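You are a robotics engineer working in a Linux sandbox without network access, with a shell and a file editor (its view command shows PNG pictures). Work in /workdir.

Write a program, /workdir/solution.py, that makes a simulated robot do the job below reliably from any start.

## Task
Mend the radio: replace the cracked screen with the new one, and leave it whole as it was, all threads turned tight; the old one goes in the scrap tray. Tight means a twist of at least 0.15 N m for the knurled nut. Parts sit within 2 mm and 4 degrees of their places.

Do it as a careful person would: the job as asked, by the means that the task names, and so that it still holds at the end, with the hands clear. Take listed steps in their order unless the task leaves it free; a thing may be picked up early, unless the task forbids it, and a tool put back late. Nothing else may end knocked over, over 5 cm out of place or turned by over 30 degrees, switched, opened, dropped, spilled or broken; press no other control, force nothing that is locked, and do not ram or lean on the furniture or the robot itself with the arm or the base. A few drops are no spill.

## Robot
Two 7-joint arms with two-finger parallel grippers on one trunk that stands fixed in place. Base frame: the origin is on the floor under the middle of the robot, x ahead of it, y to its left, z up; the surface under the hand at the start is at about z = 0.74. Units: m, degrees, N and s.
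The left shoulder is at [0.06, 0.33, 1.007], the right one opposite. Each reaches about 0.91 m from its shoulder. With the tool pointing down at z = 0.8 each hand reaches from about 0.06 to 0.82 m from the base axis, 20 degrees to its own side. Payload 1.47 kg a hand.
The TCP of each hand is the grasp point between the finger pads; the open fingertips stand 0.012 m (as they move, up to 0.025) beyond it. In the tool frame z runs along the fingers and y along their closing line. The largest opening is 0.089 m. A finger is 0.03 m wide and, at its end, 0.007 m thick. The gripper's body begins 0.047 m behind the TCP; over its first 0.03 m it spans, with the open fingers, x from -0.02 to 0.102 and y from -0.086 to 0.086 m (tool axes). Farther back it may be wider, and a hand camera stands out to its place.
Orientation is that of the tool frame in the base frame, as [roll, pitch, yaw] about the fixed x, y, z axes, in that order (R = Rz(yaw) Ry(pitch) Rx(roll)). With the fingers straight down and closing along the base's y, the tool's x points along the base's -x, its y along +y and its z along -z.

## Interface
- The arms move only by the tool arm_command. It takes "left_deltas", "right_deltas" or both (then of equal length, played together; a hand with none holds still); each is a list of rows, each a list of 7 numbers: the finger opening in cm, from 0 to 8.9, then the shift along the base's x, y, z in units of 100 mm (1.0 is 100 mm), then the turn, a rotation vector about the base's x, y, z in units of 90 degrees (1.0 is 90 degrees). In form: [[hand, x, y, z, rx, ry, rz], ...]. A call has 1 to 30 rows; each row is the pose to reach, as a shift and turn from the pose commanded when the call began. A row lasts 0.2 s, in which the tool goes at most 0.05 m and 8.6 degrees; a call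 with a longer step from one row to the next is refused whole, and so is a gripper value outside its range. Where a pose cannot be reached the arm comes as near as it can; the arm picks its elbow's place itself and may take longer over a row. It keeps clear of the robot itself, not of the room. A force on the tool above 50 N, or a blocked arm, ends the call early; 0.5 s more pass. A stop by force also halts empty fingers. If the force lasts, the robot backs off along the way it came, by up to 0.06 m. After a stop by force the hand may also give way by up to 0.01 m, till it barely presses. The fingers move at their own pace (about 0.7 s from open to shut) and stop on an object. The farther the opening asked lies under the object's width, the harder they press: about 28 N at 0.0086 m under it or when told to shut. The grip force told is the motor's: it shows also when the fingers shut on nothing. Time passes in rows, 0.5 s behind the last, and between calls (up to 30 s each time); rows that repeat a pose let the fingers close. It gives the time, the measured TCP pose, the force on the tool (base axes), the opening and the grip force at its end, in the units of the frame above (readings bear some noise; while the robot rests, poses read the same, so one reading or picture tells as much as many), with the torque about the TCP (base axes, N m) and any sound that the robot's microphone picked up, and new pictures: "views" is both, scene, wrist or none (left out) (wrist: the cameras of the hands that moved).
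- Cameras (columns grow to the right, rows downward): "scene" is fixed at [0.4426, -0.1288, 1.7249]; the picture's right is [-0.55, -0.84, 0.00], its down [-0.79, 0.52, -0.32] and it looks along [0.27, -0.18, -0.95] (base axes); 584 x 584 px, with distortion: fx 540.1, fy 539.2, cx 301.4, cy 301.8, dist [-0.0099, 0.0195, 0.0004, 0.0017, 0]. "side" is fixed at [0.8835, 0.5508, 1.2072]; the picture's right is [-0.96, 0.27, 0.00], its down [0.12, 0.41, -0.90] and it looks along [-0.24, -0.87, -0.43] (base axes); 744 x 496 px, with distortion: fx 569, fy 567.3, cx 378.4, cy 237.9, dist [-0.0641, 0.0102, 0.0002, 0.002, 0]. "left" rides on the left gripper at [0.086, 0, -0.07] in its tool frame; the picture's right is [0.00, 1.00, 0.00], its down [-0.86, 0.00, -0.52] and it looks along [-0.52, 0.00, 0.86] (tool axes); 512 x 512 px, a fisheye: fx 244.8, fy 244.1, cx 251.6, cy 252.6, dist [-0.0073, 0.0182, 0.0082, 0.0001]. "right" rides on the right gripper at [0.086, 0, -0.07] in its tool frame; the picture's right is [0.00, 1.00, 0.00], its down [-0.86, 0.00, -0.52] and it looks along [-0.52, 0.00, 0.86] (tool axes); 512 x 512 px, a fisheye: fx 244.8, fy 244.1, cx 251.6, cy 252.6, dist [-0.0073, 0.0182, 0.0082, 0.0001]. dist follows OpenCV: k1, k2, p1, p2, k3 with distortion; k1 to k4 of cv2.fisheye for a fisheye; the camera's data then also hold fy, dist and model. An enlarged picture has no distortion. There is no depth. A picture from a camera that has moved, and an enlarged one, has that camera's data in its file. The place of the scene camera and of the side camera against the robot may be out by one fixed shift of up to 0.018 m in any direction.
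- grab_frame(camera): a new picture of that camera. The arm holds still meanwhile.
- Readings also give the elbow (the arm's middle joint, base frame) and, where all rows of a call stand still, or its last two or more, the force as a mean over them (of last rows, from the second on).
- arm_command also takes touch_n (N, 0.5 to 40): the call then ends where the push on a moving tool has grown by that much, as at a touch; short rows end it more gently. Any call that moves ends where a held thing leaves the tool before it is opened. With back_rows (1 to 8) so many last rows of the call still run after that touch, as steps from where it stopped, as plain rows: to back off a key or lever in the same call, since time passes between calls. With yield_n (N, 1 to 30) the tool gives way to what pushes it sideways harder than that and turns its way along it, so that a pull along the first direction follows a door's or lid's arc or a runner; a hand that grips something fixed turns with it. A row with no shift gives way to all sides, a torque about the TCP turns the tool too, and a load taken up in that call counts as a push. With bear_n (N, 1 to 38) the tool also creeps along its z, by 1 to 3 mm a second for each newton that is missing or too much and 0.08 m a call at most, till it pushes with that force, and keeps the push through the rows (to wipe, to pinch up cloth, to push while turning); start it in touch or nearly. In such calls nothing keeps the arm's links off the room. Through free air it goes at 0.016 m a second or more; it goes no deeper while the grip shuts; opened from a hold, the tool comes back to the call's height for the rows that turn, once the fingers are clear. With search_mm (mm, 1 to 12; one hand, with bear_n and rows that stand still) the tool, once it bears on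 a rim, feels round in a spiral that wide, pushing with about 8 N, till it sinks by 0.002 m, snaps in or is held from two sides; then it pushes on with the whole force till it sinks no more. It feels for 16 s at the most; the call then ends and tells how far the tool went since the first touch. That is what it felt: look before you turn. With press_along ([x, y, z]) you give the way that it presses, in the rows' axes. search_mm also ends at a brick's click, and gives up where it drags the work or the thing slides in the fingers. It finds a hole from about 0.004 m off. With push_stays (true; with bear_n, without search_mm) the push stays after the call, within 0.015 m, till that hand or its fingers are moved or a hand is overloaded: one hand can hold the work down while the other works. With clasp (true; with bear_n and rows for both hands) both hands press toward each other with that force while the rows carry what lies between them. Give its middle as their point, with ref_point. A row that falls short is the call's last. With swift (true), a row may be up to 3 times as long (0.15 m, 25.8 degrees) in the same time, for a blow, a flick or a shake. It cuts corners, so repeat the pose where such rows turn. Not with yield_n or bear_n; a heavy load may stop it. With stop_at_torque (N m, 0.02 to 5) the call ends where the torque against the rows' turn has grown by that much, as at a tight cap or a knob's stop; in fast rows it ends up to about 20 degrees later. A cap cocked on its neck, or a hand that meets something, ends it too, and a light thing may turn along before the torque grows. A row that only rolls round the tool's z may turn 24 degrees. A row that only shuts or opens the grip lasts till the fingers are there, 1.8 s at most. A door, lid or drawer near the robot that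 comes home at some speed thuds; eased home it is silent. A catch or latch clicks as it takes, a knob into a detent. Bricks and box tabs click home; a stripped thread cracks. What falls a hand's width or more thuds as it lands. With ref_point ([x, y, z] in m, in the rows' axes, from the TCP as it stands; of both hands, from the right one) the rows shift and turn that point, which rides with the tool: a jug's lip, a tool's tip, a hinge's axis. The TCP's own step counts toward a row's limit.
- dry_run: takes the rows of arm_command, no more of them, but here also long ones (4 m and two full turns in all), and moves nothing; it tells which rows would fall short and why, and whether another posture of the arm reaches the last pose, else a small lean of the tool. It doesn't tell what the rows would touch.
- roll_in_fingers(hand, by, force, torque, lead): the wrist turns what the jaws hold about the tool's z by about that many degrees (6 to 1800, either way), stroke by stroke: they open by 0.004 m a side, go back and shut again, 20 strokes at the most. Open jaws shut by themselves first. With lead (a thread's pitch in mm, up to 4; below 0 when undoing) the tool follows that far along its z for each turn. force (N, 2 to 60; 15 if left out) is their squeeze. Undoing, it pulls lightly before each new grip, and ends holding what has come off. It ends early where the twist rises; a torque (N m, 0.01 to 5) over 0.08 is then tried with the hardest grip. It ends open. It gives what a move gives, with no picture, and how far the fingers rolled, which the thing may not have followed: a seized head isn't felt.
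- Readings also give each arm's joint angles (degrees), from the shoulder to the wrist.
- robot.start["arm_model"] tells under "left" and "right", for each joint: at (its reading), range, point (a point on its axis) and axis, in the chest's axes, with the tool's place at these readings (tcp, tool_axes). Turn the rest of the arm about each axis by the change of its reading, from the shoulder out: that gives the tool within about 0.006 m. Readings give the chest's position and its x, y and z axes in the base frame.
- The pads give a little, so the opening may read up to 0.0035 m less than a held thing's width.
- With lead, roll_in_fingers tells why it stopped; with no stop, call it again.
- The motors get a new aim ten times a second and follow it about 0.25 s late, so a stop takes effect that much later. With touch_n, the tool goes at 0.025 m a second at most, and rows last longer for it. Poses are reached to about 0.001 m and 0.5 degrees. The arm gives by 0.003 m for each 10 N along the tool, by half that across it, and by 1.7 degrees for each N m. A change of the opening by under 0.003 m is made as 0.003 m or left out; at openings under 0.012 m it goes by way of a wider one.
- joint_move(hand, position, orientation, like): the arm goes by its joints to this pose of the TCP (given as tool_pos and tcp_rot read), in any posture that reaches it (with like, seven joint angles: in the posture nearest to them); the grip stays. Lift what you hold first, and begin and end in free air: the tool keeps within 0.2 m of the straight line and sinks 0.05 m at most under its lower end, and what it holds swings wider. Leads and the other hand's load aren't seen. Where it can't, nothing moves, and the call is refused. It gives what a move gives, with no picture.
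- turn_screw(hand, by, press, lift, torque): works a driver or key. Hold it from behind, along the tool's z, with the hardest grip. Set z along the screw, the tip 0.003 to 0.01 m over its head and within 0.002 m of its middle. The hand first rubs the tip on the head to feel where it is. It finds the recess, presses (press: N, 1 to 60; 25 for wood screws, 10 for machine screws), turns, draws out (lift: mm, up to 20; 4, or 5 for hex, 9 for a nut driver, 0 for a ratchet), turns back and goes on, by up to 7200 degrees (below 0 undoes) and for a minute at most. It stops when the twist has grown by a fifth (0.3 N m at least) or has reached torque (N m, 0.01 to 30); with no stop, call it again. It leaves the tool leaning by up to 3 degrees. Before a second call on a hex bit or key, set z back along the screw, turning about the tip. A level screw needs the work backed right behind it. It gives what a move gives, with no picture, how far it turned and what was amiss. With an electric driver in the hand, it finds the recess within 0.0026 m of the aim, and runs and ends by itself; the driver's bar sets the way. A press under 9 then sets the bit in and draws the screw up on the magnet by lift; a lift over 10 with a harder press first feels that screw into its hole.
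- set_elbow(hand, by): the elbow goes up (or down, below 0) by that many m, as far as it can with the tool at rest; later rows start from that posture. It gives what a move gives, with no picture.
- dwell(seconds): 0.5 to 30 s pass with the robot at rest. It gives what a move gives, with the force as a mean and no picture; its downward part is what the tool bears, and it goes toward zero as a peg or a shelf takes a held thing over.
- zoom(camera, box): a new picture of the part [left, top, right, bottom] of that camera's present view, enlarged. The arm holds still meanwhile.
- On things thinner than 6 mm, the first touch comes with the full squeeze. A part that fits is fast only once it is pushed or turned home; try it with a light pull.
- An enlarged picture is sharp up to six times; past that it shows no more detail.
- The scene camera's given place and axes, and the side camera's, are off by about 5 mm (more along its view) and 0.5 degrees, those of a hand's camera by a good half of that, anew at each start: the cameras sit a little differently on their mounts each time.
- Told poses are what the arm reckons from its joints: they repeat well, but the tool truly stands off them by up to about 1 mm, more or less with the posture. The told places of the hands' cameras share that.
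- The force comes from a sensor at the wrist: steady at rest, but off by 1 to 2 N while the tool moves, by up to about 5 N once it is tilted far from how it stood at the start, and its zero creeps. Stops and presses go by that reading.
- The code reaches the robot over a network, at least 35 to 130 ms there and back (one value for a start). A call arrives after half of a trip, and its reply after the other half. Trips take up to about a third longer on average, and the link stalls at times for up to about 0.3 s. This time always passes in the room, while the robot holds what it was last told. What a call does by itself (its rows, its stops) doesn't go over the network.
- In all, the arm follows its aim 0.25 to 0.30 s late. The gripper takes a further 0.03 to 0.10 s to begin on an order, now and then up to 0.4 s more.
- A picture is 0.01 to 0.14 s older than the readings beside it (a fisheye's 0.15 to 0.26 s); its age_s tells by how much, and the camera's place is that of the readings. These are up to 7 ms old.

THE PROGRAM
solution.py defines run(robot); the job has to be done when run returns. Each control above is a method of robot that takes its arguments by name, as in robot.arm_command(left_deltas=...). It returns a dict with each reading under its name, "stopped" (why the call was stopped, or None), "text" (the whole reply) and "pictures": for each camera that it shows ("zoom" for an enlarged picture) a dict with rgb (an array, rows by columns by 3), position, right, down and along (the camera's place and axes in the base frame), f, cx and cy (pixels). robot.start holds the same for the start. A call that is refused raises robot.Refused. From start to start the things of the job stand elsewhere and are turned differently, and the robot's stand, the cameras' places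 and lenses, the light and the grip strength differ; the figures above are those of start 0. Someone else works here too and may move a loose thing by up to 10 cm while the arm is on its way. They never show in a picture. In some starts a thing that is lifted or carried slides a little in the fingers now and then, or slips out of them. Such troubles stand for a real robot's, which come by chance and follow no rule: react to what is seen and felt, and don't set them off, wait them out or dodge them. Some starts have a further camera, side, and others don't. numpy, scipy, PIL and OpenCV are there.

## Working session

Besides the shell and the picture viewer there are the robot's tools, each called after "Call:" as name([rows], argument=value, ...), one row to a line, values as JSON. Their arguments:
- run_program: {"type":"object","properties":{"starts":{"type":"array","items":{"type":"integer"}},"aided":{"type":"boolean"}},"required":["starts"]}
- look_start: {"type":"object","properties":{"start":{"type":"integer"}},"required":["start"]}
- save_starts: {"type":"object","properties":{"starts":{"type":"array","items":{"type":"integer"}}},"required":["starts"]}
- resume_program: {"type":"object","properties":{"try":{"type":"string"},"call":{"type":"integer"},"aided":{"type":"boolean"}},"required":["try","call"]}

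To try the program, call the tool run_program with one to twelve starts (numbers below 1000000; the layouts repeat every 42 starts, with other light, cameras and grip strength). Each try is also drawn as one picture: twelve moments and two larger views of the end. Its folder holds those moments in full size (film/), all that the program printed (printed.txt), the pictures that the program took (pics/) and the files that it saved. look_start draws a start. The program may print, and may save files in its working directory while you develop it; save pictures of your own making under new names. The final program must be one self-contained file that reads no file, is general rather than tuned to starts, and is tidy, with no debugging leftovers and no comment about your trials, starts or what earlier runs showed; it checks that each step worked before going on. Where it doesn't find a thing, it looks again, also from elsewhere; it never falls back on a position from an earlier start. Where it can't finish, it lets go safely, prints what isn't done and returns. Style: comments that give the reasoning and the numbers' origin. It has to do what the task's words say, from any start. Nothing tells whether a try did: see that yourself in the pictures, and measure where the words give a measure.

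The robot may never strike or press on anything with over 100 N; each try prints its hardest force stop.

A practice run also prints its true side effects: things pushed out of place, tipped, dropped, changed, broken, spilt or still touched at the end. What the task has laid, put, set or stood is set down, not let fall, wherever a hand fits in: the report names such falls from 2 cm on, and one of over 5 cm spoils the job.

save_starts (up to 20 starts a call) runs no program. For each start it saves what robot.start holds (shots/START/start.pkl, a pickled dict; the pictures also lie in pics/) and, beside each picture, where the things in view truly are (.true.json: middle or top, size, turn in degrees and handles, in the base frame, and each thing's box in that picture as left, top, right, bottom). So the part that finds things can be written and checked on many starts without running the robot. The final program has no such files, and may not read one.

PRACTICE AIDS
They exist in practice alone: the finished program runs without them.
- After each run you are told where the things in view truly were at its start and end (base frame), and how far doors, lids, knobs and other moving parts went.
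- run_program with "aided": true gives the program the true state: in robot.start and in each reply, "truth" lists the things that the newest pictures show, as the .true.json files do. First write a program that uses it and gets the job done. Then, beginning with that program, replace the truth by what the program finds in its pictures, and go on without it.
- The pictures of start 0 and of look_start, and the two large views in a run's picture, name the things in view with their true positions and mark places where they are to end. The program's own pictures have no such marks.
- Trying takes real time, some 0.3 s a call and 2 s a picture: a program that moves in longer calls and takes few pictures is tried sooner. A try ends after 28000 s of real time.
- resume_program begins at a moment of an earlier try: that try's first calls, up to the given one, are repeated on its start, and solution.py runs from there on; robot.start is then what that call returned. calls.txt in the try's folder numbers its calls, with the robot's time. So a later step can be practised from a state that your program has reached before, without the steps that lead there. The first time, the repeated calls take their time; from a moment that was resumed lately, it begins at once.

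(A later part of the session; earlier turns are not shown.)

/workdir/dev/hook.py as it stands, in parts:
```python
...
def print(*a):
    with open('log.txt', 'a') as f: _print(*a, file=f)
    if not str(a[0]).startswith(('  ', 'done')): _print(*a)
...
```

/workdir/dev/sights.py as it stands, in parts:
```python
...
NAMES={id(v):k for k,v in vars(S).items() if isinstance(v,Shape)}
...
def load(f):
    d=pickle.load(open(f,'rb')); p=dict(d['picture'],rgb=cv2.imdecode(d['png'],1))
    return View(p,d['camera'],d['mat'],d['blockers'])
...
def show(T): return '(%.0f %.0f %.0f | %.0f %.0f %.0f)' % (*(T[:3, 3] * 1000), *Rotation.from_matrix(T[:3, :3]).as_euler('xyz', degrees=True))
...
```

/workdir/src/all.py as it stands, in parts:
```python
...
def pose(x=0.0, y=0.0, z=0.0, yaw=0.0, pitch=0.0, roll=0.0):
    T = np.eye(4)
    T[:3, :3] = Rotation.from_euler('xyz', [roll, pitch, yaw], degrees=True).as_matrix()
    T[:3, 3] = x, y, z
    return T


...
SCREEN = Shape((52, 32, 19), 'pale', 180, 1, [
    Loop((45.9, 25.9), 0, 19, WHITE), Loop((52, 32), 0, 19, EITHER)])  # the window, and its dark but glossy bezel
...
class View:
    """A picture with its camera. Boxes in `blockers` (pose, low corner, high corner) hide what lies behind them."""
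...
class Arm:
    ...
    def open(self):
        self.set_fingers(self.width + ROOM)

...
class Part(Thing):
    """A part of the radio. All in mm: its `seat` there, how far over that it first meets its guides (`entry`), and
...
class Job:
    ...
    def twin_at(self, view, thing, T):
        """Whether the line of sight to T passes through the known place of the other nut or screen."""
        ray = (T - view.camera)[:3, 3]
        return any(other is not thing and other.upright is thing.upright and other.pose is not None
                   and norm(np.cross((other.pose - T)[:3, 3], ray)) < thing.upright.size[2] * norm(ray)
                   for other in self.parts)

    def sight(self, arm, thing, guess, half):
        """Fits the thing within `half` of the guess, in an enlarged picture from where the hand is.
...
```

```bash
cd /workdir && cat src/a_vision.py
```

```text
"""Mends the radio: takes it apart, scraps the cracked screen, fits the new one and screws it together again.

The order is that of the instruction sheet on the table, backward and then forward: two knurled nuts, face plate,
screen frame, screen. Things are found by their colour in wide pictures and then measured by fitting their edges in
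enlarged pictures of the hand's camera. A part and its seat are measured by the same camera from the same place, so
that most errors of the arm and of the camera cancel. The right hand does the work; the left one only carries what
lies beyond the right one's reach.

Lengths are in metres and angles in degrees, unless a comment says otherwise.
"""
from contextlib import suppress
from functools import partial
from itertools import product

import cv2
import numpy as np
from numpy.linalg import inv, norm
from scipy.optimize import least_squares
from scipy.spatial.transform import Rotation

MM = 0.001
TABLE = 0.74  # the table's height, from the robot's description
UP = np.array([0.0, 0.0, 1.0])
STILL = np.zeros(3)


# ---------------------------------------------------------------- poses (4 x 4 matrices)

def pose(x=0.0, y=0.0, z=0.0, yaw=0.0, pitch=0.0, roll=0.0):
    T = np.eye(4)
    T[:3, :3] = Rotation.from_euler('xyz', [roll, pitch, yaw], degrees=True).as_matrix()
    T[:3, 3] = x, y, z
    return T


def nudge(v):
    """The pose of a shift (m) and a rotation vector (rad)."""
    T = np.eye(4)
    T[:3, :3] = Rotation.from_rotvec(v[3:]).as_matrix()
    T[:3, 3] = v[:3]
    return T


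def apply(T, points):
    return np.asarray(points) @ T[:3, :3].T + T[:3, 3]


def moved(T, shift, turn=STILL):
    """T shifted, and turned about its own origin by a rotation vector, both in base axes."""
    T = T.copy()
    T[:3, 3] += shift
    T[:3, :3] = Rotation.from_rotvec(turn, degrees=True).as_matrix() @ T[:3, :3]
    return T


def yaw_of(T):
    return np.degrees(np.arctan2(T[1, 0], T[0, 0]))


def level(T, z):
    """T laid level at the height z."""
    return pose(*T[:2, 3], z, yaw_of(T))


def wrap(degrees):
    return (degrees + 180) % 360 - 180


def rotvec(A, B):
    """The turn from pose A to pose B, in base axes."""
    return Rotation.from_matrix(B[:3, :3] @ A[:3, :3].T).as_rotvec(degrees=True)


def distance(A, B):
    return norm(A[:3, 3] - B[:3, 3])


def angle(A, B):
    return norm(rotvec(A, B))


def lean(A, B):
    """The angle between the z axes of two poses."""
    return np.degrees(np.arccos(min(A[:3, 2] @ B[:3, 2], 1)))


# ---------------------------------------------------------------- what the things look like

# The paints, as log(R / G), log(B / G) and log(G) less those of the teal mat in the same picture: the light and the
# camera's colour cast drop out of that difference. 'board' is the green circuit board.
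COLOURS = {'mat': (0, 0, 0), 'pale': (0.33, -0.04, 0.1), 'dark': (0.36, 0.03, -1.1), 'blue': (-0.1, 0.7, -0.5),
           'brass': (0.58, -0.75, -0.1), 'red': (1.5, 0, -1.05), 'board': (-0.3, -0.5, -0.4)}

# Mixes of R, G and B that are higher on each paint than on whatever lies next to it.
WHITE, BLACK = np.array([1.0, 0, 0]), np.array([0, -0.5, -0.5])
BLUE, BRASS, RED = np.array([0, -1.0, 1]), np.array([1.0, 0, -1]), np.array([1.0, -1, 0])
EITHER = np.array([0, 1.0, 0])  # for an edge that may be bright on either side


class Loop:
    """An edge of a thing: a level rounded rectangle (all in mm) with the paint `mix` inside, or outside of a hole.

    `others` are (inset, height) of further edges of the same wall; the one that stands out most makes the outline.
    Of a `bare` loop only the side that faces away from the camera is used, as the near side shows too little."""

    def __init__(self, size, radius, z, mix, at=(0, 0), others=(), bare=False, hole=False):
        half = np.array(size) / 2 - radius
        points, normals = [], []
        for quarter, signs in enumerate([(1, 1), (-1, 1), (-1, -1), (1, -1)]):
            centre = at + half * signs
            count = int(radius * np.pi / 2)  # a point for each mm of a corner, and for each 1.5 mm of a side
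            for turn in (quarter + (np.arange(count) + 0.5) / max(count, 1)) * np.pi / 2:
                normals.append(np.array([np.cos(turn), np.sin(turn)]))
                points.append(centre + radius * normals[-1])
            normal = np.round([np.cos((quarter + 1) * np.pi / 2), np.sin((quarter + 1) * np.pi / 2)])
            along, length = np.array([-normal[1], normal[0]]), 2 * half[quarter % 2]
            for s in np.linspace(1, length - 1, int(length / 1.5)):
                normals.append(normal)
                points.append(centre + radius * normal + s * along)
        self.points = np.c_[points, np.full(len(points), z)] * MM
        self.normals = np.c_[normals, np.zeros(len(points))]
        self.levels = np.array([self.points] + [self.points - self.normals * inset * MM + UP * (height - z) * MM
                                                for inset, height in others])
        self.mix, self.bare, self.hole = -mix if hole else mix, bare, hole

    def outline(self, eye):
        """The points that stand out against the background as seen from `eye`, and which of them are of use."""
        ray, sign = self.levels - eye, -1 if self.hole else 1
        outermost = (sign * (ray * self.normals).sum(-1) / abs(ray[..., 2])).argmax(0)
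        facing = sign * (ray[0] * self.normals).sum(-1) < 0
        return self.levels[outermost, np.arange(len(outermost))], ~(facing & self.bare)


def ring(diameter, z, mix, **more):
    return Loop((diameter, diameter), diameter / 2, z, mix, **more)


def wheel(head, diameter, boss, boss_diameter, mix):
    """The outline of a nut that stands on its rim, with its boss toward x. Its edges are upright circles."""
    loop = Loop((head, diameter), 0, diameter / 2, mix, at=(-boss / 2, 0))
    x, y, z = loop.points.T
    on_boss = (loop.normals[:, 0] > 0) & (abs(y) < boss_diameter / 2 * MM)
    x[on_boss] += boss * MM
    radius = np.where(on_boss, boss_diameter, diameter) / 2 * MM
    loop.levels = np.array([np.c_[x, y * share, z + side * np.sqrt(radius ** 2 - (y * share) ** 2)]
                            for share in (0.999, 0.95, 0.85) for side in (-1, 1)])
    return loop


class Shape:
    """A thing's looks, with the origin in the middle of its underside.

    It looks the same after a turn by `period` (0: round). Its first `area` loops bound the face that has its colour.
    `posts` are loops that are not looked for, but that stand in the fingers' way. A fit counts by `trust`."""

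    def __init__(self, size, colour, period, area, loops, posts=(), trust=1.0):
        self.size, self.colour, self.period, self.trust = np.array(size) * MM, colour, period, trust
        self.area, self.loops = loops[:area], loops
        self.tops = np.concatenate([loop.points for loop in (*loops, *posts)])
        self.top = loops[0].points[0, 2]
        self.radius = np.hypot(*self.size[:2]) / 2
        self.large = self.radius > 0.05

    def nearest(self, T, reference):
        """Of the poses that look the same as T, the one turned least from the reference."""
        turn = wrap(yaw_of(reference) - yaw_of(T))
        return T @ pose(yaw=round(turn / self.period) * self.period if self.period else turn)


# All sizes are measured on the things themselves. The radio's x runs from its left to its right stick, its y from
# the screen to the handle.
PLATE = Shape((170, 150, 34), 'pale', 360, 4, [
    Loop((170, 150), 12, 16, WHITE, others=[(0, 0)]),
    Loop((45, 45), 0, 16, WHITE, at=(-46, 14), bare=True, hole=True),  # the windows for the sticks and the screen
    Loop((45, 45), 0, 16, WHITE, at=(46, 14), bare=True, hole=True),
    Loop((61, 41), 0, 16, WHITE, at=(0, -46), bare=True, hole=True)],
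    posts=[Loop((14, 22), 0, 34, WHITE, at=(0, 4))])  # the lug to lift it by
BODY = Shape((170, 150, 66), 'dark', 360, 1, [
    Loop((170, 150), 12, 26, BLACK, bare=True),
    ring(38.2, 43.5, WHITE, at=(-46, 14)), ring(34, 43.5, WHITE, at=(-46, 14), hole=True),  # rings round the sticks
    ring(38.2, 43.5, WHITE, at=(46, 14)), ring(34, 43.5, WHITE, at=(46, 14), hole=True)],
    posts=[ring(10, 66, WHITE, at=(-46, 14)), ring(10, 66, WHITE, at=(46, 14)),  # sticks, studs and handle
           ring(6, 52, BRASS, at=(-64, -50)), ring(6, 52, BRASS, at=(64, -50)),
           Loop((90, 40), 10, 18, WHITE, at=(0, 95))])
FRAME = Shape((65, 45, 17.5), 'blue', 180, 2, [
    Loop((65, 45), 2, 12, BLUE, others=[(0, 0), (2.5, 17.5)]),
    Loop((47, 27), 0, 17.5, BLUE, others=[(0, 15)], hole=True)])
SCREEN = Shape((52, 32, 19), 'pale', 180, 1, [
    Loop((45.9, 25.9), 0, 19, WHITE), Loop((52, 32), 0, 19, EITHER)])  # the window, and its dark but glossy bezel
NUT = Shape((24.5, 24.5, 14), 'brass', 0, 1, [
    ring(23.45, 14, BRASS, others=[(-0.33, 13.4)], bare=True), ring(6.6, 14, BRASS, hole=True)])
TRAY = Shape((130, 100, 25), 'red', 180, 1, [Loop((130, 100), 8, 25, RED, others=[(0, 0)])])


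def block(size, colour, mix, **more):
    """A plain rectangle. Much else fits that at some height or other, so it never counts as a sure fit."""
    return Shape(size, colour, 180, 1, [Loop(size[:2], 0, size[2], mix, **more)], trust=0.8)


# How a part that has fallen may lie: upside down, on its edge or on its end. Quarter turns about y set it upright.
TUMBLED = {
    FRAME: [Shape((45, 65, 17.5), 'blue', 180, 2, [
                Loop((45, 65), 2, 17.5, BLUE, others=[(0, 5.5), (2.5, 0)]),
                Loop((27, 47), 0, 0, BLUE, others=[(0, 2.5), (-3, 17.5)], hole=True)]),
            block((17.5, 65, 45), 'blue', BLUE, others=[(0, 0)])],
    SCREEN: [block(size, 'pale', WHITE) for size in ((32, 52, 19), (19, 52, 32), (19, 32, 52))],
    NUT: [Shape((24.5, 24.5, 14), 'brass', 0, 1, [
              ring(23.8, 10, BRASS, bare=True), ring(6.6, 14, BRASS, hole=True)]),
          Shape((14, 24.5, 24.5), 'brass', 360, 1, [wheel(10, 24.5, 4, 13, BRASS)])]}


# ---------------------------------------------------------------- pictures

def grid(centre, half, z, step):
    xs, ys = (c + np.arange(-round(h / step), round(h / step) + 1) * step for c, h in zip(centre, half))
    return np.stack(np.meshgrid(xs, ys, [z], indexing='ij'), -1)[:, :, 0]


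class View:
    """A picture with its camera. Boxes in `blockers` (pose, low corner, high corner) hide what lies behind them."""

    def __init__(self, picture, camera=None, mat=None, blockers=()):
        self.picture, self.blockers = picture, blockers
        self.rgb = cv2.GaussianBlur(picture['rgb'].astype(np.float32), (0, 0), 0.7)  # against the grain
        told = np.array([picture[key] for key in ('right', 'down', 'along', 'position')]).T
        self.camera = np.r_[told, [[0, 0, 0, 1]]] if camera is None else camera
        self.mat = self.mat_tone() if mat is None else mat

    def mat_tone(self):
        """The mat's tone: it covers most of the table ahead of the robot, and has far less red than green."""
        points = grid((0.55, -0.05), (0.25, 0.45), TABLE, 5 * MM)
        tones = self.tones(points)[self.shows(points)]
        teal = tones[(tones[:, 0] < -0.2) & (abs(tones[:, 1]) < 0.25)]
        return np.median(teal if len(teal) > 100 else tones, axis=0)

    def project(self, points):
        """Pixels of points in the base frame, by OpenCV's lens models."""
        camera, picture = self.camera, self.picture
        x, y, z = np.moveaxis((points - camera[:3, 3]) @ camera[:3, :3], -1, 0)
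        k = picture.get('dist')
        if picture.get('model') == 'fisheye':
            r = np.maximum(np.hypot(x, y), 1e-9)
            t = np.arctan2(r, z)
            scale = t * np.polyval([k[3], k[2], k[1], k[0], 1], t * t) / r
            a, b = x * scale, y * scale
        else:
            a, b = x / np.maximum(z, 1e-6), y / np.maximum(z, 1e-6)
            if k is not None:
                r2 = np.minimum(a * a + b * b, 2)  # the polynomial would fold far points back into the picture
                scale = np.polyval([k[4], k[1], k[0], 1], r2)
                a, b = (a * scale + 2 * k[2] * a * b + k[3] * (r2 + 2 * a * a),
                        b * scale + 2 * k[3] * a * b + k[2] * (r2 + 2 * b * b))
        return np.stack([picture['cx'] + picture['f'] * a, picture['cy'] + picture.get('fy', picture['f']) * b], -1)

    def shows(self, points):
        """Which points lie in the picture and behind no blocker."""
        pixels = self.project(points)
        seen = ((pixels > 2) & (pixels < np.array(self.rgb.shape[1::-1]) - 3)).all(-1)
        seen &= (points - self.camera[:3, 3]) @ self.camera[:3, 2] > 0
        for T, low, high in self.blockers:
            eye = apply(inv(T), self.camera[:3, 3])
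            ray = apply(inv(T), points) - eye + 1e-12
            a, b = (low - eye) / ray, (high - eye) / ray
            enter, leave = np.minimum(a, b).max(-1), np.maximum(a, b).min(-1)
            seen &= ~((enter < leave) & (leave > 0) & (enter < 1))
        return seen

    def sample(self, pixels):
        pixels = pixels.astype(np.float32)
        return cv2.remap(self.rgb, pixels[..., 0], pixels[..., 1], cv2.INTER_LINEAR)

    def tones(self, points):
        """log(R / G), log(B / G) and log(G) at a grid of points."""
        logs = np.log(self.sample(self.project(points)) + 4)  # the 4 keeps the grain of black places small
        return np.stack([logs[..., 0] - logs[..., 1], logs[..., 2] - logs[..., 1], logs[..., 1]], -1)

    def colours(self, points):
        """The name of the colour at a grid of points, or '' where unseen. Brightness counts less, for the shadows."""
        tones = (self.tones(points) - self.mat)[..., None, :]
        nearest = (((tones - list(COLOURS.values())) * [1, 1, 0.3]) ** 2).sum(-1).argmin(-1)
        return np.where(self.shows(points), np.array(list(COLOURS))[nearest], '')


def candidates(view, shape, z, centre, half, count):
    """Rough poses (score, pose), best first: where the shape's colour fills its face and not a 4 mm band round it."""
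    step = 2 * MM if shape.large or max(half) > 0.2 else MM
    points = grid(centre, np.array(half) + shape.radius, z + shape.top, step)
    colours = view.colours(points)
    found = ((colours == shape.colour) + 0.4 * (colours == '')).astype(np.float32)  # unseen: neither for nor against
    n, band = int((shape.radius + 8 * MM) / step), np.ones((2 * round(4 * MM / step) + 1,) * 2, np.uint8)
    best, best_yaw = np.full(found.shape, -1.0), np.zeros(found.shape)
    for yaw in np.arange(0, shape.period or 1, 3 if shape.large else 6):
        inside, holes = np.zeros((2, 2 * n + 1, 2 * n + 1), np.uint8)
        for loop in shape.area:
            corners = np.round((apply(pose(yaw=yaw), loop.points)[:, 1::-1] / step + n) * 16).astype(np.int32)
            cv2.fillPoly(holes if loop.hole else inside, [corners], 1, shift=4)
        rim = cv2.dilate(inside, band) - inside + holes
        inside -= holes
        score = cv2.filter2D(found, -1, inside / inside.sum() - rim / rim.sum(), borderType=cv2.BORDER_CONSTANT)
        best_yaw[score > best] = yaw
        best = np.maximum(best, score)
    result = []
    for _ in range(count):
        i, j = np.unravel_index(best.argmax(), best.shape)
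        result.append((best[i, j], pose(*points[i, j, :2], z, best_yaw[i, j])))
        best[norm(points - points[i, j], axis=-1) < shape.radius] = -1
    return result


def match_edges(view, shape, T, span):
    """Looks across each visible edge point, `span` either way, for the strongest step of its paint.

    Returns the points in the thing's axes, their normals and found places in the picture, each step's contrast,
    and its distance from where it was expected."""
    eye = apply(inv(T), view.camera[:3, 3])
    points, normals, mixes = [], [], []
    for loop in shape.loops:
        outline, keep = loop.outline(eye)
        keep &= view.shows(apply(T, outline))
        points.append(outline[keep])
        normals.append(loop.normals[keep])
        mixes.append(np.tile(loop.mix, (keep.sum(), 1)))
    points, normals, mixes = map(np.concatenate, (points, normals, mixes))
    if len(points) < 25:  # under half a nut's outline: too little to tell anything from
        return np.zeros((0, 3)), np.zeros((0, 2)), np.zeros((0, 2)), np.zeros(0), np.zeros(0)
    pixels = view.project(apply(T, points))
    outward = view.project(apply(T, points + normals * MM)) - pixels
    along = view.project(apply(T, points + np.cross(UP, normals) * MM)) - pixels
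    across = along[:, ::-1] * [1, -1] / norm(along, axis=1, keepdims=True)
    scale = (across * outward).sum(1)
    across, scale = across * np.sign(scale)[:, None], abs(scale) / MM + 1e-9
    reach = np.clip(span * np.median(scale), 2, 100)

    # A profile in half pixels, averaged along the edge; the step is taken over 2 pixels, which covers the blur.
    steps = np.arange(-np.ceil(reach) - 2, np.ceil(reach) + 2.1, 0.5)
    lines = pixels[:, None] + across[:, None] * steps[:, None]
    rgb = sum(view.sample(lines + along[:, None] * s) for s in (-0.4, 0, 0.4)) / 3
    profile = (rgb * mixes[:, None]).sum(-1)
    fall = (profile[:, :-4] - profile[:, 4:]) / (rgb.mean((1, 2))[:, None] + 10)
    fall = np.where((mixes == EITHER).all(1)[:, None], abs(fall) * (span < 2 * MM), fall)  # from afar, any would do

    # Nearer steps are preferred, and a parabola through the peak places it between the samples.
    steps, rows = steps[2:-2], np.arange(len(points))
    peak = (fall * np.exp(-0.5 * (steps / reach) ** 2))[:, 1:-1].argmax(1) + 1
    before, top, after = (fall[rows, peak + d] for d in (-1, 0, 1))
    offset = steps[peak] + 0.5 * np.clip(0.5 * (after - before) / np.maximum(2 * top - before - after, 1e-6), -1, 1)
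    return points, across, pixels + across * offset[:, None], top, offset / scale


CONTRAST = 0.08  # the least step that counts as an edge, as a share of the brightness: well above the grain
SURE, LIKELY = 0.8, 0.6  # shares of the edges found: shadows and things in front cost a true fit up to a quarter

# How freely a fit may shift (mm) and turn (degrees) a thing along its own axes. Even a thing that lies on the table
# gets some play in height, since the tool stands off its told pose by up to 1 mm.
UNTILTED, ASKEW = (20, 20, 4, 0, 0, 10), (20, 20, 10, 10, 10, 10)
UNITS = np.array([MM] * 3 + [np.pi / 180] * 3)
FINE, NEAR, WIDE = (1.5, 1, 0.6), (4, 2, 1, 0.6), (8, 4, 2, 1, 0.6)  # mm, ever narrower searches for the edges


def fit(view, shape, T, play=UNTILTED, spans=NEAR):
    """Moves the shape onto the edges in the view. Returns the share of its edges that were found, and its pose."""
    play = np.array(play) * UNITS * [1, 1, 1, 1, 1, shape.period > 0]
    x = np.zeros(6)
    for span in spans:
        points, across, found, contrast, _ = match_edges(view, shape, T @ nudge(x * play), span * MM)

        def misfit(x):
            return ((view.project(apply(T @ nudge(x * play), points)) - found) * across).sum(1)

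        slope = np.stack([(misfit(x + 1e-3 * e) - misfit(x)) / 1e-3 for e in np.eye(6)], 1)
        for tolerance in (4 * span, 2 * span, span, span):  # pixels; matches that stay far off lose their weight
            error = misfit(x)
            weight = (contrast > CONTRAST) / (1 + (error / tolerance) ** 2) ** 2 / 4
            x -= np.linalg.solve(slope.T * weight @ slope + np.eye(6), slope.T * weight @ error + x)
    *_, contrast, offset = match_edges(view, shape, T @ nudge(x * play), MM)
    found = (contrast > CONTRAST) & (abs(offset) < 0.6 * MM)
    return found.mean() if len(found) else 0.0, T @ nudge(x * play)


def best_of(fits):
    return max(fits, key=lambda found: found[0], default=(0.0, None))


def refit(view, shape, T):
    """The best fit near T. A wide search alone may be drawn to a stronger edge nearby."""
    return best_of(fit(view, shape, T, UNTILTED, spans) for spans in (FINE, NEAR, WIDE))


def recognise(view, shape, guess, half):
    """The best level fit of the shape within `half` of the guess.

    The face plate's outline fits just as well half a turn round, so its windows always get to choose between both."""
    flips = [pose(yaw=yaw) for yaw in ((0, 180) if shape.period == 360 else (0,))]
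    best = best_of(refit(view, shape, guess @ flip) for flip in flips)
    if best[0] < SURE:
        roughs = candidates(view, shape, guess[2, 3], guess[:2, 3], (half, half), 2)
        best = best_of([best, *(refit(view, shape, T @ flip) for (_, T), flip in product(roughs, flips))])
    return best[0], shape.nearest(best[1], guess)


def fit_askew(view, shape, T, doubt):
    """A fit for a part that may have slid down or tilted. A tilt under `doubt` has to fit clearly better to count."""
    plain = best_of([refit(view, shape, T),
                     *(fit(view, shape, moved(T, -slide * MM * UP), UNTILTED, FINE) for slide in (2, 4, 6, 8))])
    tilted = best_of(fit(view, shape, plain[1], ASKEW, spans) for spans in (FINE, NEAR))
    best = tilted if tilted[0] > plain[0] + (0.1 if lean(T, tilted[1]) < doubt else -0.02) else plain
    if best[0] < SURE:  # a fit finds its way from some 10 degrees off, so steeper tilts need their own beginnings
        top = pose(z=shape.top)
        steep = best_of(fit(view, shape, P @ top @ pose(pitch=pitch, roll=roll) @ inv(top), ASKEW, WIDE)
                        for P, pitch, roll in product((T, plain[1]), (0, -18, 18), (0, -18, 18)))
        best = steep if steep[0] > best[0] + 0.1 else best
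    return best


def cracked(view, T):
    """Whether the screen at T shows the blots of the cracked one, which cover a third of its window.

    They are bluer than the mat, by 0.05 to 0.25 in log(B / G); a sound window is greener, by 0.04 to 0.12."""
    tones = view.tones(apply(T, grid((0, 0), (20 * MM, 10 * MM), SCREEN.top, MM))) - view.mat
    darkest = tones[tones[..., 2] <= np.percentile(tones[..., 2], 15)]
    return np.median(darkest[:, 1]) > 0


def camera_seat(sightings, z):
    """How the camera truly sits on the hand, from (told camera, seen pose) of one level thing at the height z.

    The thing must come out at the same place however the hand is rolled. Returns the camera's correction in its own
    axes, and the worst misfit in units of what a sighting is good for (0.25 mm, 0.12 degrees)."""
    play = np.array([3, 3, 3, 0.4, 0.4, 0.4]) * UNITS  # the mount's tolerance, from the robot's description
    first = sightings[0][1]

    def misfit(x):
        true = pose(first[0, 3] + x[6] * MM, first[1, 3] + x[7] * MM, z, yaw_of(first) + x[8])
        seen = [camera @ nudge(x[:6] * play) @ inv(camera) @ T for camera, T in sightings]
        errors = [np.r_[(T - true)[:3, 3] / (0.25 * MM), rotvec(true, T) / 0.12] for T in seen]
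        return np.concatenate([x[:6], *errors])

    result = least_squares(misfit, np.zeros(9))
    return nudge(result.x[:6] * play), abs(result.fun).max()
```

```bash
cd /workdir && cat src/b_arm.py
```

```text
# ---------------------------------------------------------------- one arm

class Trouble(Exception):
    """A step went wrong; a fresh look and another try may mend it."""


# From the robot's description: the camera in the tool's axes, and how far the fingertips stand beyond the TCP at
# the openings used here.
CAMERA = pose(0.086, 0, -0.07, 90, 0, -31.2)
TIP = 0.024
CLEAR = TABLE + BODY.size[2] + 0.01  # fingertips and parts travel 1 cm over the sticks, the highest things about
ROOM = 17 * MM  # the fingers open by that much more than a thing's width: enough for a rough pose, and yet slim
HIGH = 0.97  # the TCP's height for wide pictures and for swinging the elbow round


def hand(x, y, z, yaw, tilt=0.0):
    """The tool pointing down, camera toward `yaw`, with the fingertips swung that way by `tilt`."""
    return pose(x, y, z, yaw, -tilt, 180)


def hand_boxes(tool, opening):
    """Boxes (pose, low corner, high corner) round the gripper's body, and round each finger's pad and linkage."""
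    gap = opening / 2 - MM
    boxes = [(tool, np.array([-0.04, -0.086, -0.15]), np.array([0.04, 0.086, -0.047]))]
    for T in (tool, tool @ pose(yaw=180)):
        boxes += [(T, np.array([-0.017, gap, -0.03]), np.array([0.017, gap + 0.015, 0.026])),
                  (T, np.array([-0.02, gap, -0.07]), np.array([0.02, gap + 0.041, -0.008]))]
    return boxes


class Arm:
    """An arm with its camera. `aim` is the commanded pose; a held `part` lies at `held` in the tool's axes."""

    def __init__(self, robot, readings, side):
        self.robot, self.readings, self.side = robot, readings, side
        self.sense = 1 if side == 'left' else -1  # the arms are mirror images
        self.shoulder = pose(0.06, 0.33 * self.sense, 1.007)
        self.aim, self.opening = self.tool, min(self.read('grip_width'), 0.089)
        self.part = self.held = self.width = self.idle_force = self.idle_twist = None
        self.mount = np.eye(4)
        self.first_view = View(robot.start['pictures'][side], self.camera, None, hand_boxes(self.tool, self.opening))

    def read(self, name):
        return self.readings[f'{self.side}_{name}']

    @property
    def tool(self):
        return pose(*self.read('tool_pos'), *self.read('tcp_rot')[::-1])

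    @property
    def camera(self):
        return self.tool @ CAMERA @ self.mount

    @property
    def wrist(self):
        """The last joint, which goes to 175 degrees either way. At 0 the camera points away from the shoulder."""
        return self.read('joint angles')[6]

    # ------------------------------------------------------------ where it can go

    def outward(self, T):
        """The direction from the shoulder to T."""
        x, y = (T - self.shoulder)[:2, 3]
        return np.degrees(np.arctan2(y, x))

    def reaches(self, T):
        """Whether the tool gets to T with the elbow and the last joint short of their ends, and not across the chest.

        By the arm's model the wrist's middle lies 0.247 m behind the TCP and 0.076 m off the tool's axis, and at
        most 0.65 m from the shoulder."""
        arm = self.shoulder[:3, 3] - apply(T, [0, 0, -0.247])
        axial = arm @ T[:3, 2]
        stretch = np.hypot(axial, np.sqrt(max(arm @ arm - axial ** 2, 0)) - 0.076)
        return stretch < 0.635 and abs(wrap(yaw_of(T) - self.outward(T))) < 150 and self.sense * T[1, 3] > -0.25

    def above(self, T, held=None):
        """T, raised if need be till the fingertips (4 mm lower when tilted) and the held part pass over the radio."""
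        held = self.held if held is None else held
        lowest = T[2, 3] - TIP - 4 * MM
        if held is not None:
            lowest = min(lowest, (T @ held)[2, 3])
        return moved(T, UP * max(CLEAR - lowest, 0))

    def serves(self, grasp, T):
        """Whether it can pick up or set down a part at T with this grasp."""
        return self.reaches(T @ grasp) and self.reaches(self.above(T @ grasp, inv(grasp)))

    def vantage(self, T):
        """A pose that looks toward T from high up.

        It stays short of the instruction sheet, which leans behind the things, and of the wall beside the table."""
        away, outward = norm((T - self.shoulder)[:2, 3]), self.outward(T)
        out = min(away, 0.55)
        x, y, _ = apply(self.shoulder @ pose(yaw=outward), [out, 0, 0])
        return hand(x, np.clip(y, -0.55, 0.55), HIGH, outward, np.degrees(np.arctan2(away - out, HIGH - TABLE)))

    def viewpoint(self, shape, T):
        """A near pose that shows the shape whole and clear of the fingers, tilted only as the reach asks, or None."""
        back, height = (0.015, 0.14) if shape.large else (0.04, 0.09)
        for tilt in range(0, 61, 5):
            P = hand(*T[:2, 3], T[2, 3] + shape.top, self.outward(T), tilt) @ pose(-back, 0, -height)
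            P = P @ pose(z=(P - self.above(P))[2, 3] / np.cos(np.radians(tilt)))
            if self.reaches(P):
                return P
        return None

    # ------------------------------------------------------------ moving

    def note(self, reply):
        """Takes in a reply. The pads give by 3.5 mm at most, so fingers that are shut further hold nothing."""
        self.readings.update(reply)
        stopped = reply['stopped'] or ''
        if self.part and ('left the tool' in stopped or self.read('grip_width') < self.width - 4 * MM):
            part, self.part = self.part, None
            part.pose, part.lost, self.held, self.aim = self.tool @ self.held, True, None, self.tool
            raise Trouble(f'the {part.name} slipped out of the fingers')
        return stopped

    def send(self, steps, **options):
        """Plays (shift, turn) steps from the commanded pose and keeps track of it. Returns why it stopped early."""
        rows = [np.r_[100 * self.opening, 10 * shift, turn / 90].tolist() for shift, turn in steps]
        stopped = self.note(self.robot.arm_command(**{f'{self.side}_deltas': rows}, **options))
        shift, turn = steps[-1]
        if "row's line" in stopped and shift.any():  # after a touch the aim stays on the line, as far as the tool got
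            self.aim = moved(self.aim, shift * ((self.tool - self.aim)[:3, 3] @ shift) / (shift @ shift))
        elif stopped or 'bear_n' in options:
            self.aim = self.tool
        else:
            self.aim = moved(self.aim, shift, turn)
        return stopped

    def move(self, T, step=0.04, rest=0, spin=0.0, **options):
        """Goes straight to T, turning by `spin` about the vertical on the way, and rests there for some rows.

        A row may turn by 8.6 degrees, and 22 rows of 8 keep a call's rotation vectors under half a turn."""
        start = self.aim
        shift, turn = (T - start)[:3, 3], rotvec(start, moved(T, STILL, -spin * UP))
        count = int(max(norm(shift) / step, (abs(spin) + norm(turn)) / 8)) + 1
        shares = np.r_[np.arange(1, count + 1) / count, np.ones(rest)]
        path = [moved(moved(start, shift * s, turn * s), STILL, spin * s * UP) for s in shares]
        for first in range(0, len(path), 22):
            steps = [((P - self.aim)[:3, 3], rotvec(self.aim, P)) for P in path[first:first + 22]]
            stopped = self.send(steps, **options)
            if stopped:
                return stopped
        return ''

    def rise(self, height, **options):
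        return self.move(moved(self.aim, UP * height), **options)

    def travel(self, T):
        """Goes to T, spinning whichever way round the last joint allows. Returns whether it got there."""
        spin = wrap(yaw_of(T) - yaw_of(self.aim))
        wrist = self.wrist + self.sense * (spin - self.outward(T) + self.outward(self.aim))
        if abs(wrist) > 180:
            spin -= self.sense * np.sign(wrist) * 360
        if self.move(T, step=0.025 if self.part else 0.04, rest=3, spin=spin):
            raise Trouble(f'the {self.side} arm met something on its way')
        # Poses are reached to about 1 mm and 0.5 degrees. Such a miss is mostly scatter, so only a third of it is
        # taken into the aim; a larger one means that the arm fell short.
        there = distance(T, self.tool) < 2 * MM and angle(T, self.tool) < 1.5
        self.aim = moved(T, 0.3 * (self.tool - T)[:3, 3], 0.3 * rotvec(T, self.tool)) if there else self.tool
        return there

    def twisted(self):
        """Near the shoulder the upper arm stands upright, and the arm may leave there with its elbow swung aside."""
        _, leaning, rolled, *_ = self.read('joint angles')
        return abs(leaning) > 30 and abs(rolled) > 80

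    def untwist(self):
        """Brings the elbow back on top by a move of the joints, high over the table since the tool may sag in it."""
        position = [0.5, 0.3 * self.sense, HIGH]
        self.travel(hand(*position, 0))
        with suppress(self.robot.Refused):  # then the arm goes on as it is
            self.note(self.robot.joint_move(hand=self.side, position=position, orientation=[180, 0, 0],
                                            like=[0, 0, 0, 115, 0, 65, 0]))
        self.aim = self.tool

    def go(self, T):
        """Gets clear of the things on the table, travels to T and settles there."""
        clear = self.above(self.aim)
        if clear[2, 3] > self.aim[2, 3] + 3 * MM:
            self.move(clear, step=0.015)
        at_leisure = not self.part and distance(self.aim, T) > 0.05 and T[2, 3] <= HIGH
        if (self.travel(T) or self.travel(T)) and not (at_leisure and self.twisted()):
            return
        self.untwist()
        if not (self.travel(T) or self.travel(T)):
            raise Trouble(f'the {self.side} arm did not get where it was sent')

    def lower(self, T, force, step):
        """Goes down to T. Returns False if it meets something: twice at one height, as the moving sensor is noisy."""
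        height = np.inf
        while self.move(T, step=step, touch_n=force):
            if self.tool[2, 3] > height - 1.5 * MM:
                return False
            height = self.tool[2, 3]
        return True

    def feel_down(self, T, start, force):
        """Lowers a held part briskly till `start` over T, then gently till it touches or is 8 mm under T."""
        if self.lower(moved(T, start * UP), 4, 5 * MM):
            self.lower(moved(T, -8 * MM * UP), force, 2 * MM)

    def rub(self):
        """Eases a push by 2 mm, and rubs twice round a circle of 1.5 mm while turning to and fro by 0.6 degrees."""
        steps = [(np.array([1.5 * np.cos(t), 1.5 * np.sin(t), 2]) * MM, 0.6 * np.sin(t / 2) * UP)
                 for t in np.linspace(0, 4 * np.pi, 24)]
        self.send(steps + [(STILL, STILL)] * 3)

    def roll(self, degrees, per_row=23.9, **options):
        """Turns about the tool's axis, anticlockwise as seen from above; such a row may turn by 24 degrees."""
        count, axis = int(abs(degrees) / per_row) + 1, -self.aim[:3, 2]
        return self.send([(STILL, axis * degrees * (i + 1) / count) for i in range(count)], **options)

    def wind(self, wrist):
        """Rolls till the last joint is at about this angle; the other joints take on some 8 % of a roll."""
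        self.roll(self.sense * (wrist - self.wrist) / 0.92)

    # ------------------------------------------------------------ the fingers

    def set_fingers(self, opening):
        self.opening = opening
        self.send([(STILL, STILL)])

    def open_for(self, width):
        """Has the fingers open, with the next move, for something that wide."""
        self.width, self.opening = width, width + ROOM

    def open(self):
        self.set_fingers(self.width + ROOM)

    def shut_on(self, part):
        """Shuts the fingers, noting the sensor's zero first, since it creeps."""
        self.idle_force, self.idle_twist = self.read('ft_force')[2], self.read('moment')[2]
        self.set_fingers(0.0)
        if not -3.5 * MM < self.read('grip_width') - self.width < 2 * MM:  # any wider, and they hold more than it
            self.open()
            raise Trouble(f'the fingers did not shut on the {part.name}')

    def hold(self, part):
        """Lifts the part that the fingers are shut on, slowly, so that it comes off its studs or out of its well."""
        self.part, self.held, part.fitted = part, inv(self.tool) @ part.pose, False
        self.move(self.above(self.aim), step=8 * MM)

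    def let_go(self):
        part, self.part = self.part, None
        part.pose, self.held = self.tool @ self.held, None
        self.open()

    def tug(self):
        """Pulls on a nut, by 3 mm and by 3 more. Returns whether it is fast: a free one weighs under 0.5 N."""
        start = self.aim
        for _ in range(2):
            self.rise(3 * MM, rest=2)
            if self.read('ft_force')[2] < self.idle_force - 1.7:
                self.move(start)
                return True
        return False

    # ------------------------------------------------------------ the camera

    def view(self, shape=None, T=None, margin=15 * MM, past_part=True):
        """A picture from the hand's camera, enlarged round the shape at T if one is given."""
        blockers, first = hand_boxes(self.tool, self.read('grip_width')), self.first_view
        if self.part and past_part:
            size = self.part.shape.size * [0.5, 0.5, 1] + 2 * MM
            blockers.append((self.tool @ self.held, size * [-1, -1, 0], size))
        if shape is None:
            picture = self.robot.grab_frame(camera=self.side)['pictures'][self.side]
        else:
            # The box keeps off the fisheye's rim, and is at least a sixth of its 512 pixels: more is no sharper.
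            rim = np.concatenate([loop.levels + loop.normals * margin for loop in shape.loops], None).reshape(-1, 3)
            pixels = np.clip(View(first.picture, self.camera, first.mat).project(apply(T, rim)), 50, 462)
            middle, half = (pixels.max(0) + pixels.min(0)) / 2, max(np.ptp(pixels, axis=0).max() / 2, 43)
            box = np.clip(np.r_[middle - half, middle + half], 0, 512).astype(int).tolist()
            picture = self.robot.zoom(camera=self.side, box=box)['pictures']['zoom']
        return View(picture, self.camera, first.mat, blockers)
```

```bash
cd /workdir && cat build.sh; cat runs/043_start228/pics/236_zoom.json; sed -n 186,204p runs/043_start228/calls.txt; cat dev/hook.py | head -120; cat dev/drop.py
```

```text
#!/bin/bash
# usage: build.sh [dev] [extra file]
cd /workdir
cat src/a_vision.py src/b_arm.py src/c_job.py > src/all.py
if [ "$1" = dev ]; then cat src/all.py dev/hook.py $2 > solution.py; else cp src/all.py solution.py; fi
python -c "import solution" && wc -l solution.py
{"position": [0.629, 0.0374, 0.9849], "right": [0.5442, -0.839, -0.0011], "down": [-0.7181, -0.4665, 0.5166], "along": [-0.4339, -0.2803, -0.8562], "f": 819.0, "cx": 282.2, "cy": 493.0, "age_s": 0.202}186 319.8 s arm_command
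187 319.8 s zoom
188 321.3 s arm_command
189 324.1 s arm_command
190 325.3 s arm_command
191 327.3 s arm_command
192 327.4 s zoom
193 330.2 s arm_command
194 331.4 s arm_command
195 333.4 s arm_command
196 333.4 s zoom
197 338.7 s arm_command
198 338.8 s zoom
199 344.0 s arm_command
200 344.0 s zoom
201 349.5 s arm_command
202 349.5 s zoom
203 351.2 s arm_command
204 351.2 s zoom


# ======== development hook
import time as _time, pickle as _pickle, traceback as _tb, sys as _sys, os as _os
np.set_printoptions(precision=2, suppress=True, linewidth=220)
_S = dict(n=0, job=None, depth=0)
_NAMES = {id(v): k for k, v in list(globals().items()) if isinstance(v, Shape)}
_NAMES.update({id(t): _NAMES[id(k)] + ('_flip', '_edge', '_end')[i] for k, ts in TUMBLED.items() for i, t in enumerate(ts)})
_print = print
def print(*a):
    with open('log.txt', 'a') as f: _print(*a, file=f)
    if not str(a[0]).startswith(('  ', 'done')): _print(*a)
def _show(T): return 'None' if T is None else '(%.1f %.1f %.1f | %.1f %.1f %.1f)' % (*(T[:3, 3] * 1000), *Rotation.from_matrix(T[:3, :3]).as_euler('xyz', degrees=True))
def _log(*a): print('  [%6.1f #%d]' % (_S['job'].right.readings['clock'] if _S['job'] else 0, _S['n']), *a)
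def _caller():
    f = _sys._getframe(2)
    while f.f_code.co_name.startswith(('<', 'best_of', '_')): f = f.f_back
    return f.f_code.co_name + '<' + f.f_back.f_code.co_name
def _draw(view, shape, P, q):
    if hasattr(view, 'number') and q >= getattr(view, 'best', -1):
        view.best = q
        im = (255 * np.clip(view.picture['rgb'] / 255 * 1.5, 0, 1) ** .8).astype(np.uint8)[..., ::-1].copy()
        pts, ac, fo, c, off = match_edges(view, shape, P, MM)
        for p, cc, o in zip(view.project(apply(P, pts)), c, off):
            cv2.circle(im, tuple(np.round(p * 8).astype(int)), 8, (0, 255, 0) if cc > CONTRAST and abs(o) < .6 * MM else (0, 0, 255), -1, cv2.LINE_AA, 3)
        cv2.imwrite('f%04d.jpg' % view.number, im)
def _wrap(fn, tag):
    def g(view, shape, T, *a, **k):
        _S['depth'] += 1
        try: q, P = fn(view, shape, T, *a, **k)
        finally: _S['depth'] -= 1
        if not _S['depth']:
            _log(tag, _NAMES.get(id(shape)), _caller(), _show(P), 'd', _show(inv(T) @ P), 'q %.2f' % q, 'pic', getattr(view, 'number', '-'))
            _draw(view, shape, P, q)
        return q, P
    return g
fit, fit_askew, recognise, refit = _wrap(fit, 'fit'), _wrap(fit_askew, 'askew'), _wrap(recognise, 'recog'), _wrap(refit, 'fit')
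_cand = candidates
def candidates(view, shape, z, centre, half, count):
    r = _cand(view, shape, z, centre, half, count)
    if not _S['depth']: _log('cand', _NAMES.get(id(shape)), ' '.join('%.2f(%d %d %d)' % (s, *T[:3, 3] * 1000) for s, T in r))
    return r
_view = Arm.view
def _v(self, *a, **k):
    v = _view(self, *a, **k); v.number = _S['n']
    _pickle.dump(dict(picture={k: x for k, x in v.picture.items() if k != 'rgb'}, png=cv2.imencode('.png', v.picture['rgb'])[1], camera=v.camera, mat=v.mat, blockers=v.blockers, tool=self.tool), open('v%04d.pkl' % v.number, 'wb'))
    return v
Arm.view = _v
class _Robot:
    def __init__(s, r): s._r, s.start, s.Refused = r, r.start, r.Refused
    def __getattr__(s, name):
        def call(**k):
            _S['n'] += 1
            r = getattr(s._r, name)(**k)
            if name in ('arm_command', 'joint_move', 'roll_in_fingers'):
                h = k.get('hand') or ('left' if 'left_deltas' in k else 'right'); rows = k.get(h + '_deltas', [[0] * 7])
                opts = {a: b for a, b in k.items() if 'deltas' not in a}
                j = r[h + '_joint angles']
                print('    [%6.1f #%d]' % (r['clock'], _S['n']), h[0], _sys._getframe(2).f_code.co_name, len(rows), np.array(rows[-1]) * [1, 100, 100, 100, 90, 90, 90], opts or '', '->', np.array(r[h + '_tool_pos']) * 1000, r[h + '_tcp_rot'], 'F', r[h + '_ft_force'], 'Mz', r[h + '_moment'][2], 'w', r[h + '_grip_width'], 'g', r[h + '_gripper_force'], 'j', '%d %d %d %d' % (j[0], j[1], j[2], j[6]), '|', ' / '.join(r['text'].split('chest axes')[1].split('\n')[1:])[:330].replace("the force on the tool changed by as much as was asked; the commanded pose now lies on the row's line, as far along as the tool got", 'TOUCH'))
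            return r
        return call
_init = Job.__init__
def _i(self, robot): _init(self, robot); _S['job'] = self
Job.__init__ = _i
_cal = camera_seat
def camera_seat(s, z):
    m, r = _cal(s, z); _log('mount', _show(m), 'misfit %.1f' % r); return m, r
_spot = Job.free_spot
def _fs(self, part, near, usable):
    T = _spot(self, part, near, usable); _log('spot', part.name, _show(T))
    im = cv2.cvtColor(self.mat.astype(np.uint8) * 120, cv2.COLOR_GRAY2BGR)
    for t, P in [(t, P) for t in self.things for P in (t.pose, t.spot) if P is not None] + [(part, T)]:
        cv2.circle(im, tuple(np.round((P[1::-1, 3] - self.ground[0, 0, 1::-1]) / .005).astype(int)), int(t.shape.radius / .005), (0, 0, 255) if P is T else (0, 255, 255))
    cv2.imwrite('spot%04d.png' % _S['n'], im[::-1, ::-1])
    return T
Job.free_spot = _fs
_att = Job.attempt
def _a(self, name, *actions):
    _log('step', name)
    st = dict(name=name, mat=np.packbits(self.mat), things=[{k: v for k, v in vars(t).items() if k in ('pose', 'spot', 'fitted', 'lost', 'turned')} for t in self.things],
              arms=[dict(mount=a.mount, aim=a.aim, opening=a.opening, width=a.width, mat=a.first_view.mat) for a in self.arms], parked=[a.side for a in self.parked])
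    _pickle.dump(st, open('state%04d.pkl' % _S['n'], 'wb'))
    return _att(self, name, *actions)
Job.attempt = _a
_run = run
def run(robot):
    try: _run(_Robot(robot))
    except Exception: print(_tb.format_exc())
    print('END clock', _S['job'].right.readings['clock'], 'calls', _S['n'])

# ======== forced drops (development only)
_D = dict(rng=None, left=4, carry=False)
def _drop(arm, how):
    _D['left'] -= 1
    print('DROP', arm.part.name, how, '#%d' % _S['n'], _show(arm.tool @ arm.held))
    opening = arm.opening
    arm.set_fingers(arm.width + 0.012)
    arm.set_fingers(0.0)
_hold = Arm.hold
def _h(self, part):
    if _D['rng'] is None:
        _D['rng'] = np.random.default_rng(int(self.robot.start['pictures']['scene']['rgb'].sum()))
    r = _D['rng'].random()
    _D['carry'] = False
    if _D['left'] and r < 0.25:
        self.part, self.held, part.fitted = part, inv(self.tool) @ part.pose, False
        self.rise(min(_D['rng'].uniform(0.01, 0.045), (self.above(self.aim) - self.aim)[2, 3]), step=8 * MM)
        _drop(self, 'lifting')
    _hold(self, part)
    _D['carry'] = _D['left'] and r > 0.85
Arm.hold = _h
_travel = Arm.travel
def _t(self, T):
    if self.part and _D['carry'] and distance(self.aim, T) > 0.04:
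        _D['carry'] = False
        self.move(moved(self.aim, (T - self.aim)[:3, 3] * _D['rng'].uniform(0, 1)), step=0.025)
        _drop(self, 'carrying')
    return _travel(self, T)
Arm.travel = _t
_note = Arm.note
def _n(self, reply):
    if 'truth' in reply: _S['truth'] = reply['truth']
    return _note(self, reply)
Arm.note = _n
```

```bash
cd /workdir && cat > dev/q228.py <<'EOF'
import sys,json; sys.path[:0]=['/workdir/src','/workdir/dev']
import numpy as np, cv2
from sights import *
def loadp(run,n):
    p=json.load(open(f'runs/{run}/pics/{n}.json')); p['rgb']=cv2.imread(f'runs/{run}/pics/{n}.png')[...,::-1].copy(); return p
run='043_start228'
first=View(loadp(run,'000_right'))
job=Job.__new__(Job)
job.old=Part('s',SCREEN,(0,-46,21),5,8,False); job.new=Part('n',SCREEN,(0,-46,21),5,8,False); job.parts=[job.old,job.new]
job.old.lost=True; job.new.pose=pose(.564,-.001,.74,120)
for n,g in [('232_zoom',None),('234_zoom',None),('236_zoom',None),('241_zoom',None)]:
    p=loadp(run,n); v=View(p,None,first.mat)
    # the guess: where the picture's middle meets the table
    h,w=p['rgb'].shape[:2]
    d=np.array(p['along'])+np.array(p['right'])*(w/2-p['cx'])/p['f']+np.array(p['down'])*(h/2-p['cy'])/p['f']
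    o=np.array(p['position']); c=o+d*(0.78-o[2])/d[2]
    g=pose(c[0],c[1],.766,30)
    class A:
        def view(s,*a): return v
    job.old.shape=SCREEN
    q,T=job.sight(A(),job.old,g,0.03)
    print(n,show(g),NAMES[id(job.old.shape)],show(T),q, job.twin_at(v,job.old,T))
EOF
python dev/q228.py
```

```text
232_zoom (650 22 766 | 0 0 30) SCREEN_end (603 16 773 | 0 0 38) 0.7000000000000001 False
234_zoom (595 16 766 | 0 0 30) SCREEN_end (588 17 774 | 0 -7 38) 0.8 False
236_zoom (579 13 766 | 0 0 30) SCREEN_end (585 19 776 | 1 -7 37) 0.8 False
241_zoom (585 21 766 | 0 0 30) SCREEN_end (584 19 773 | 1 -7 38) 0.8 False
```

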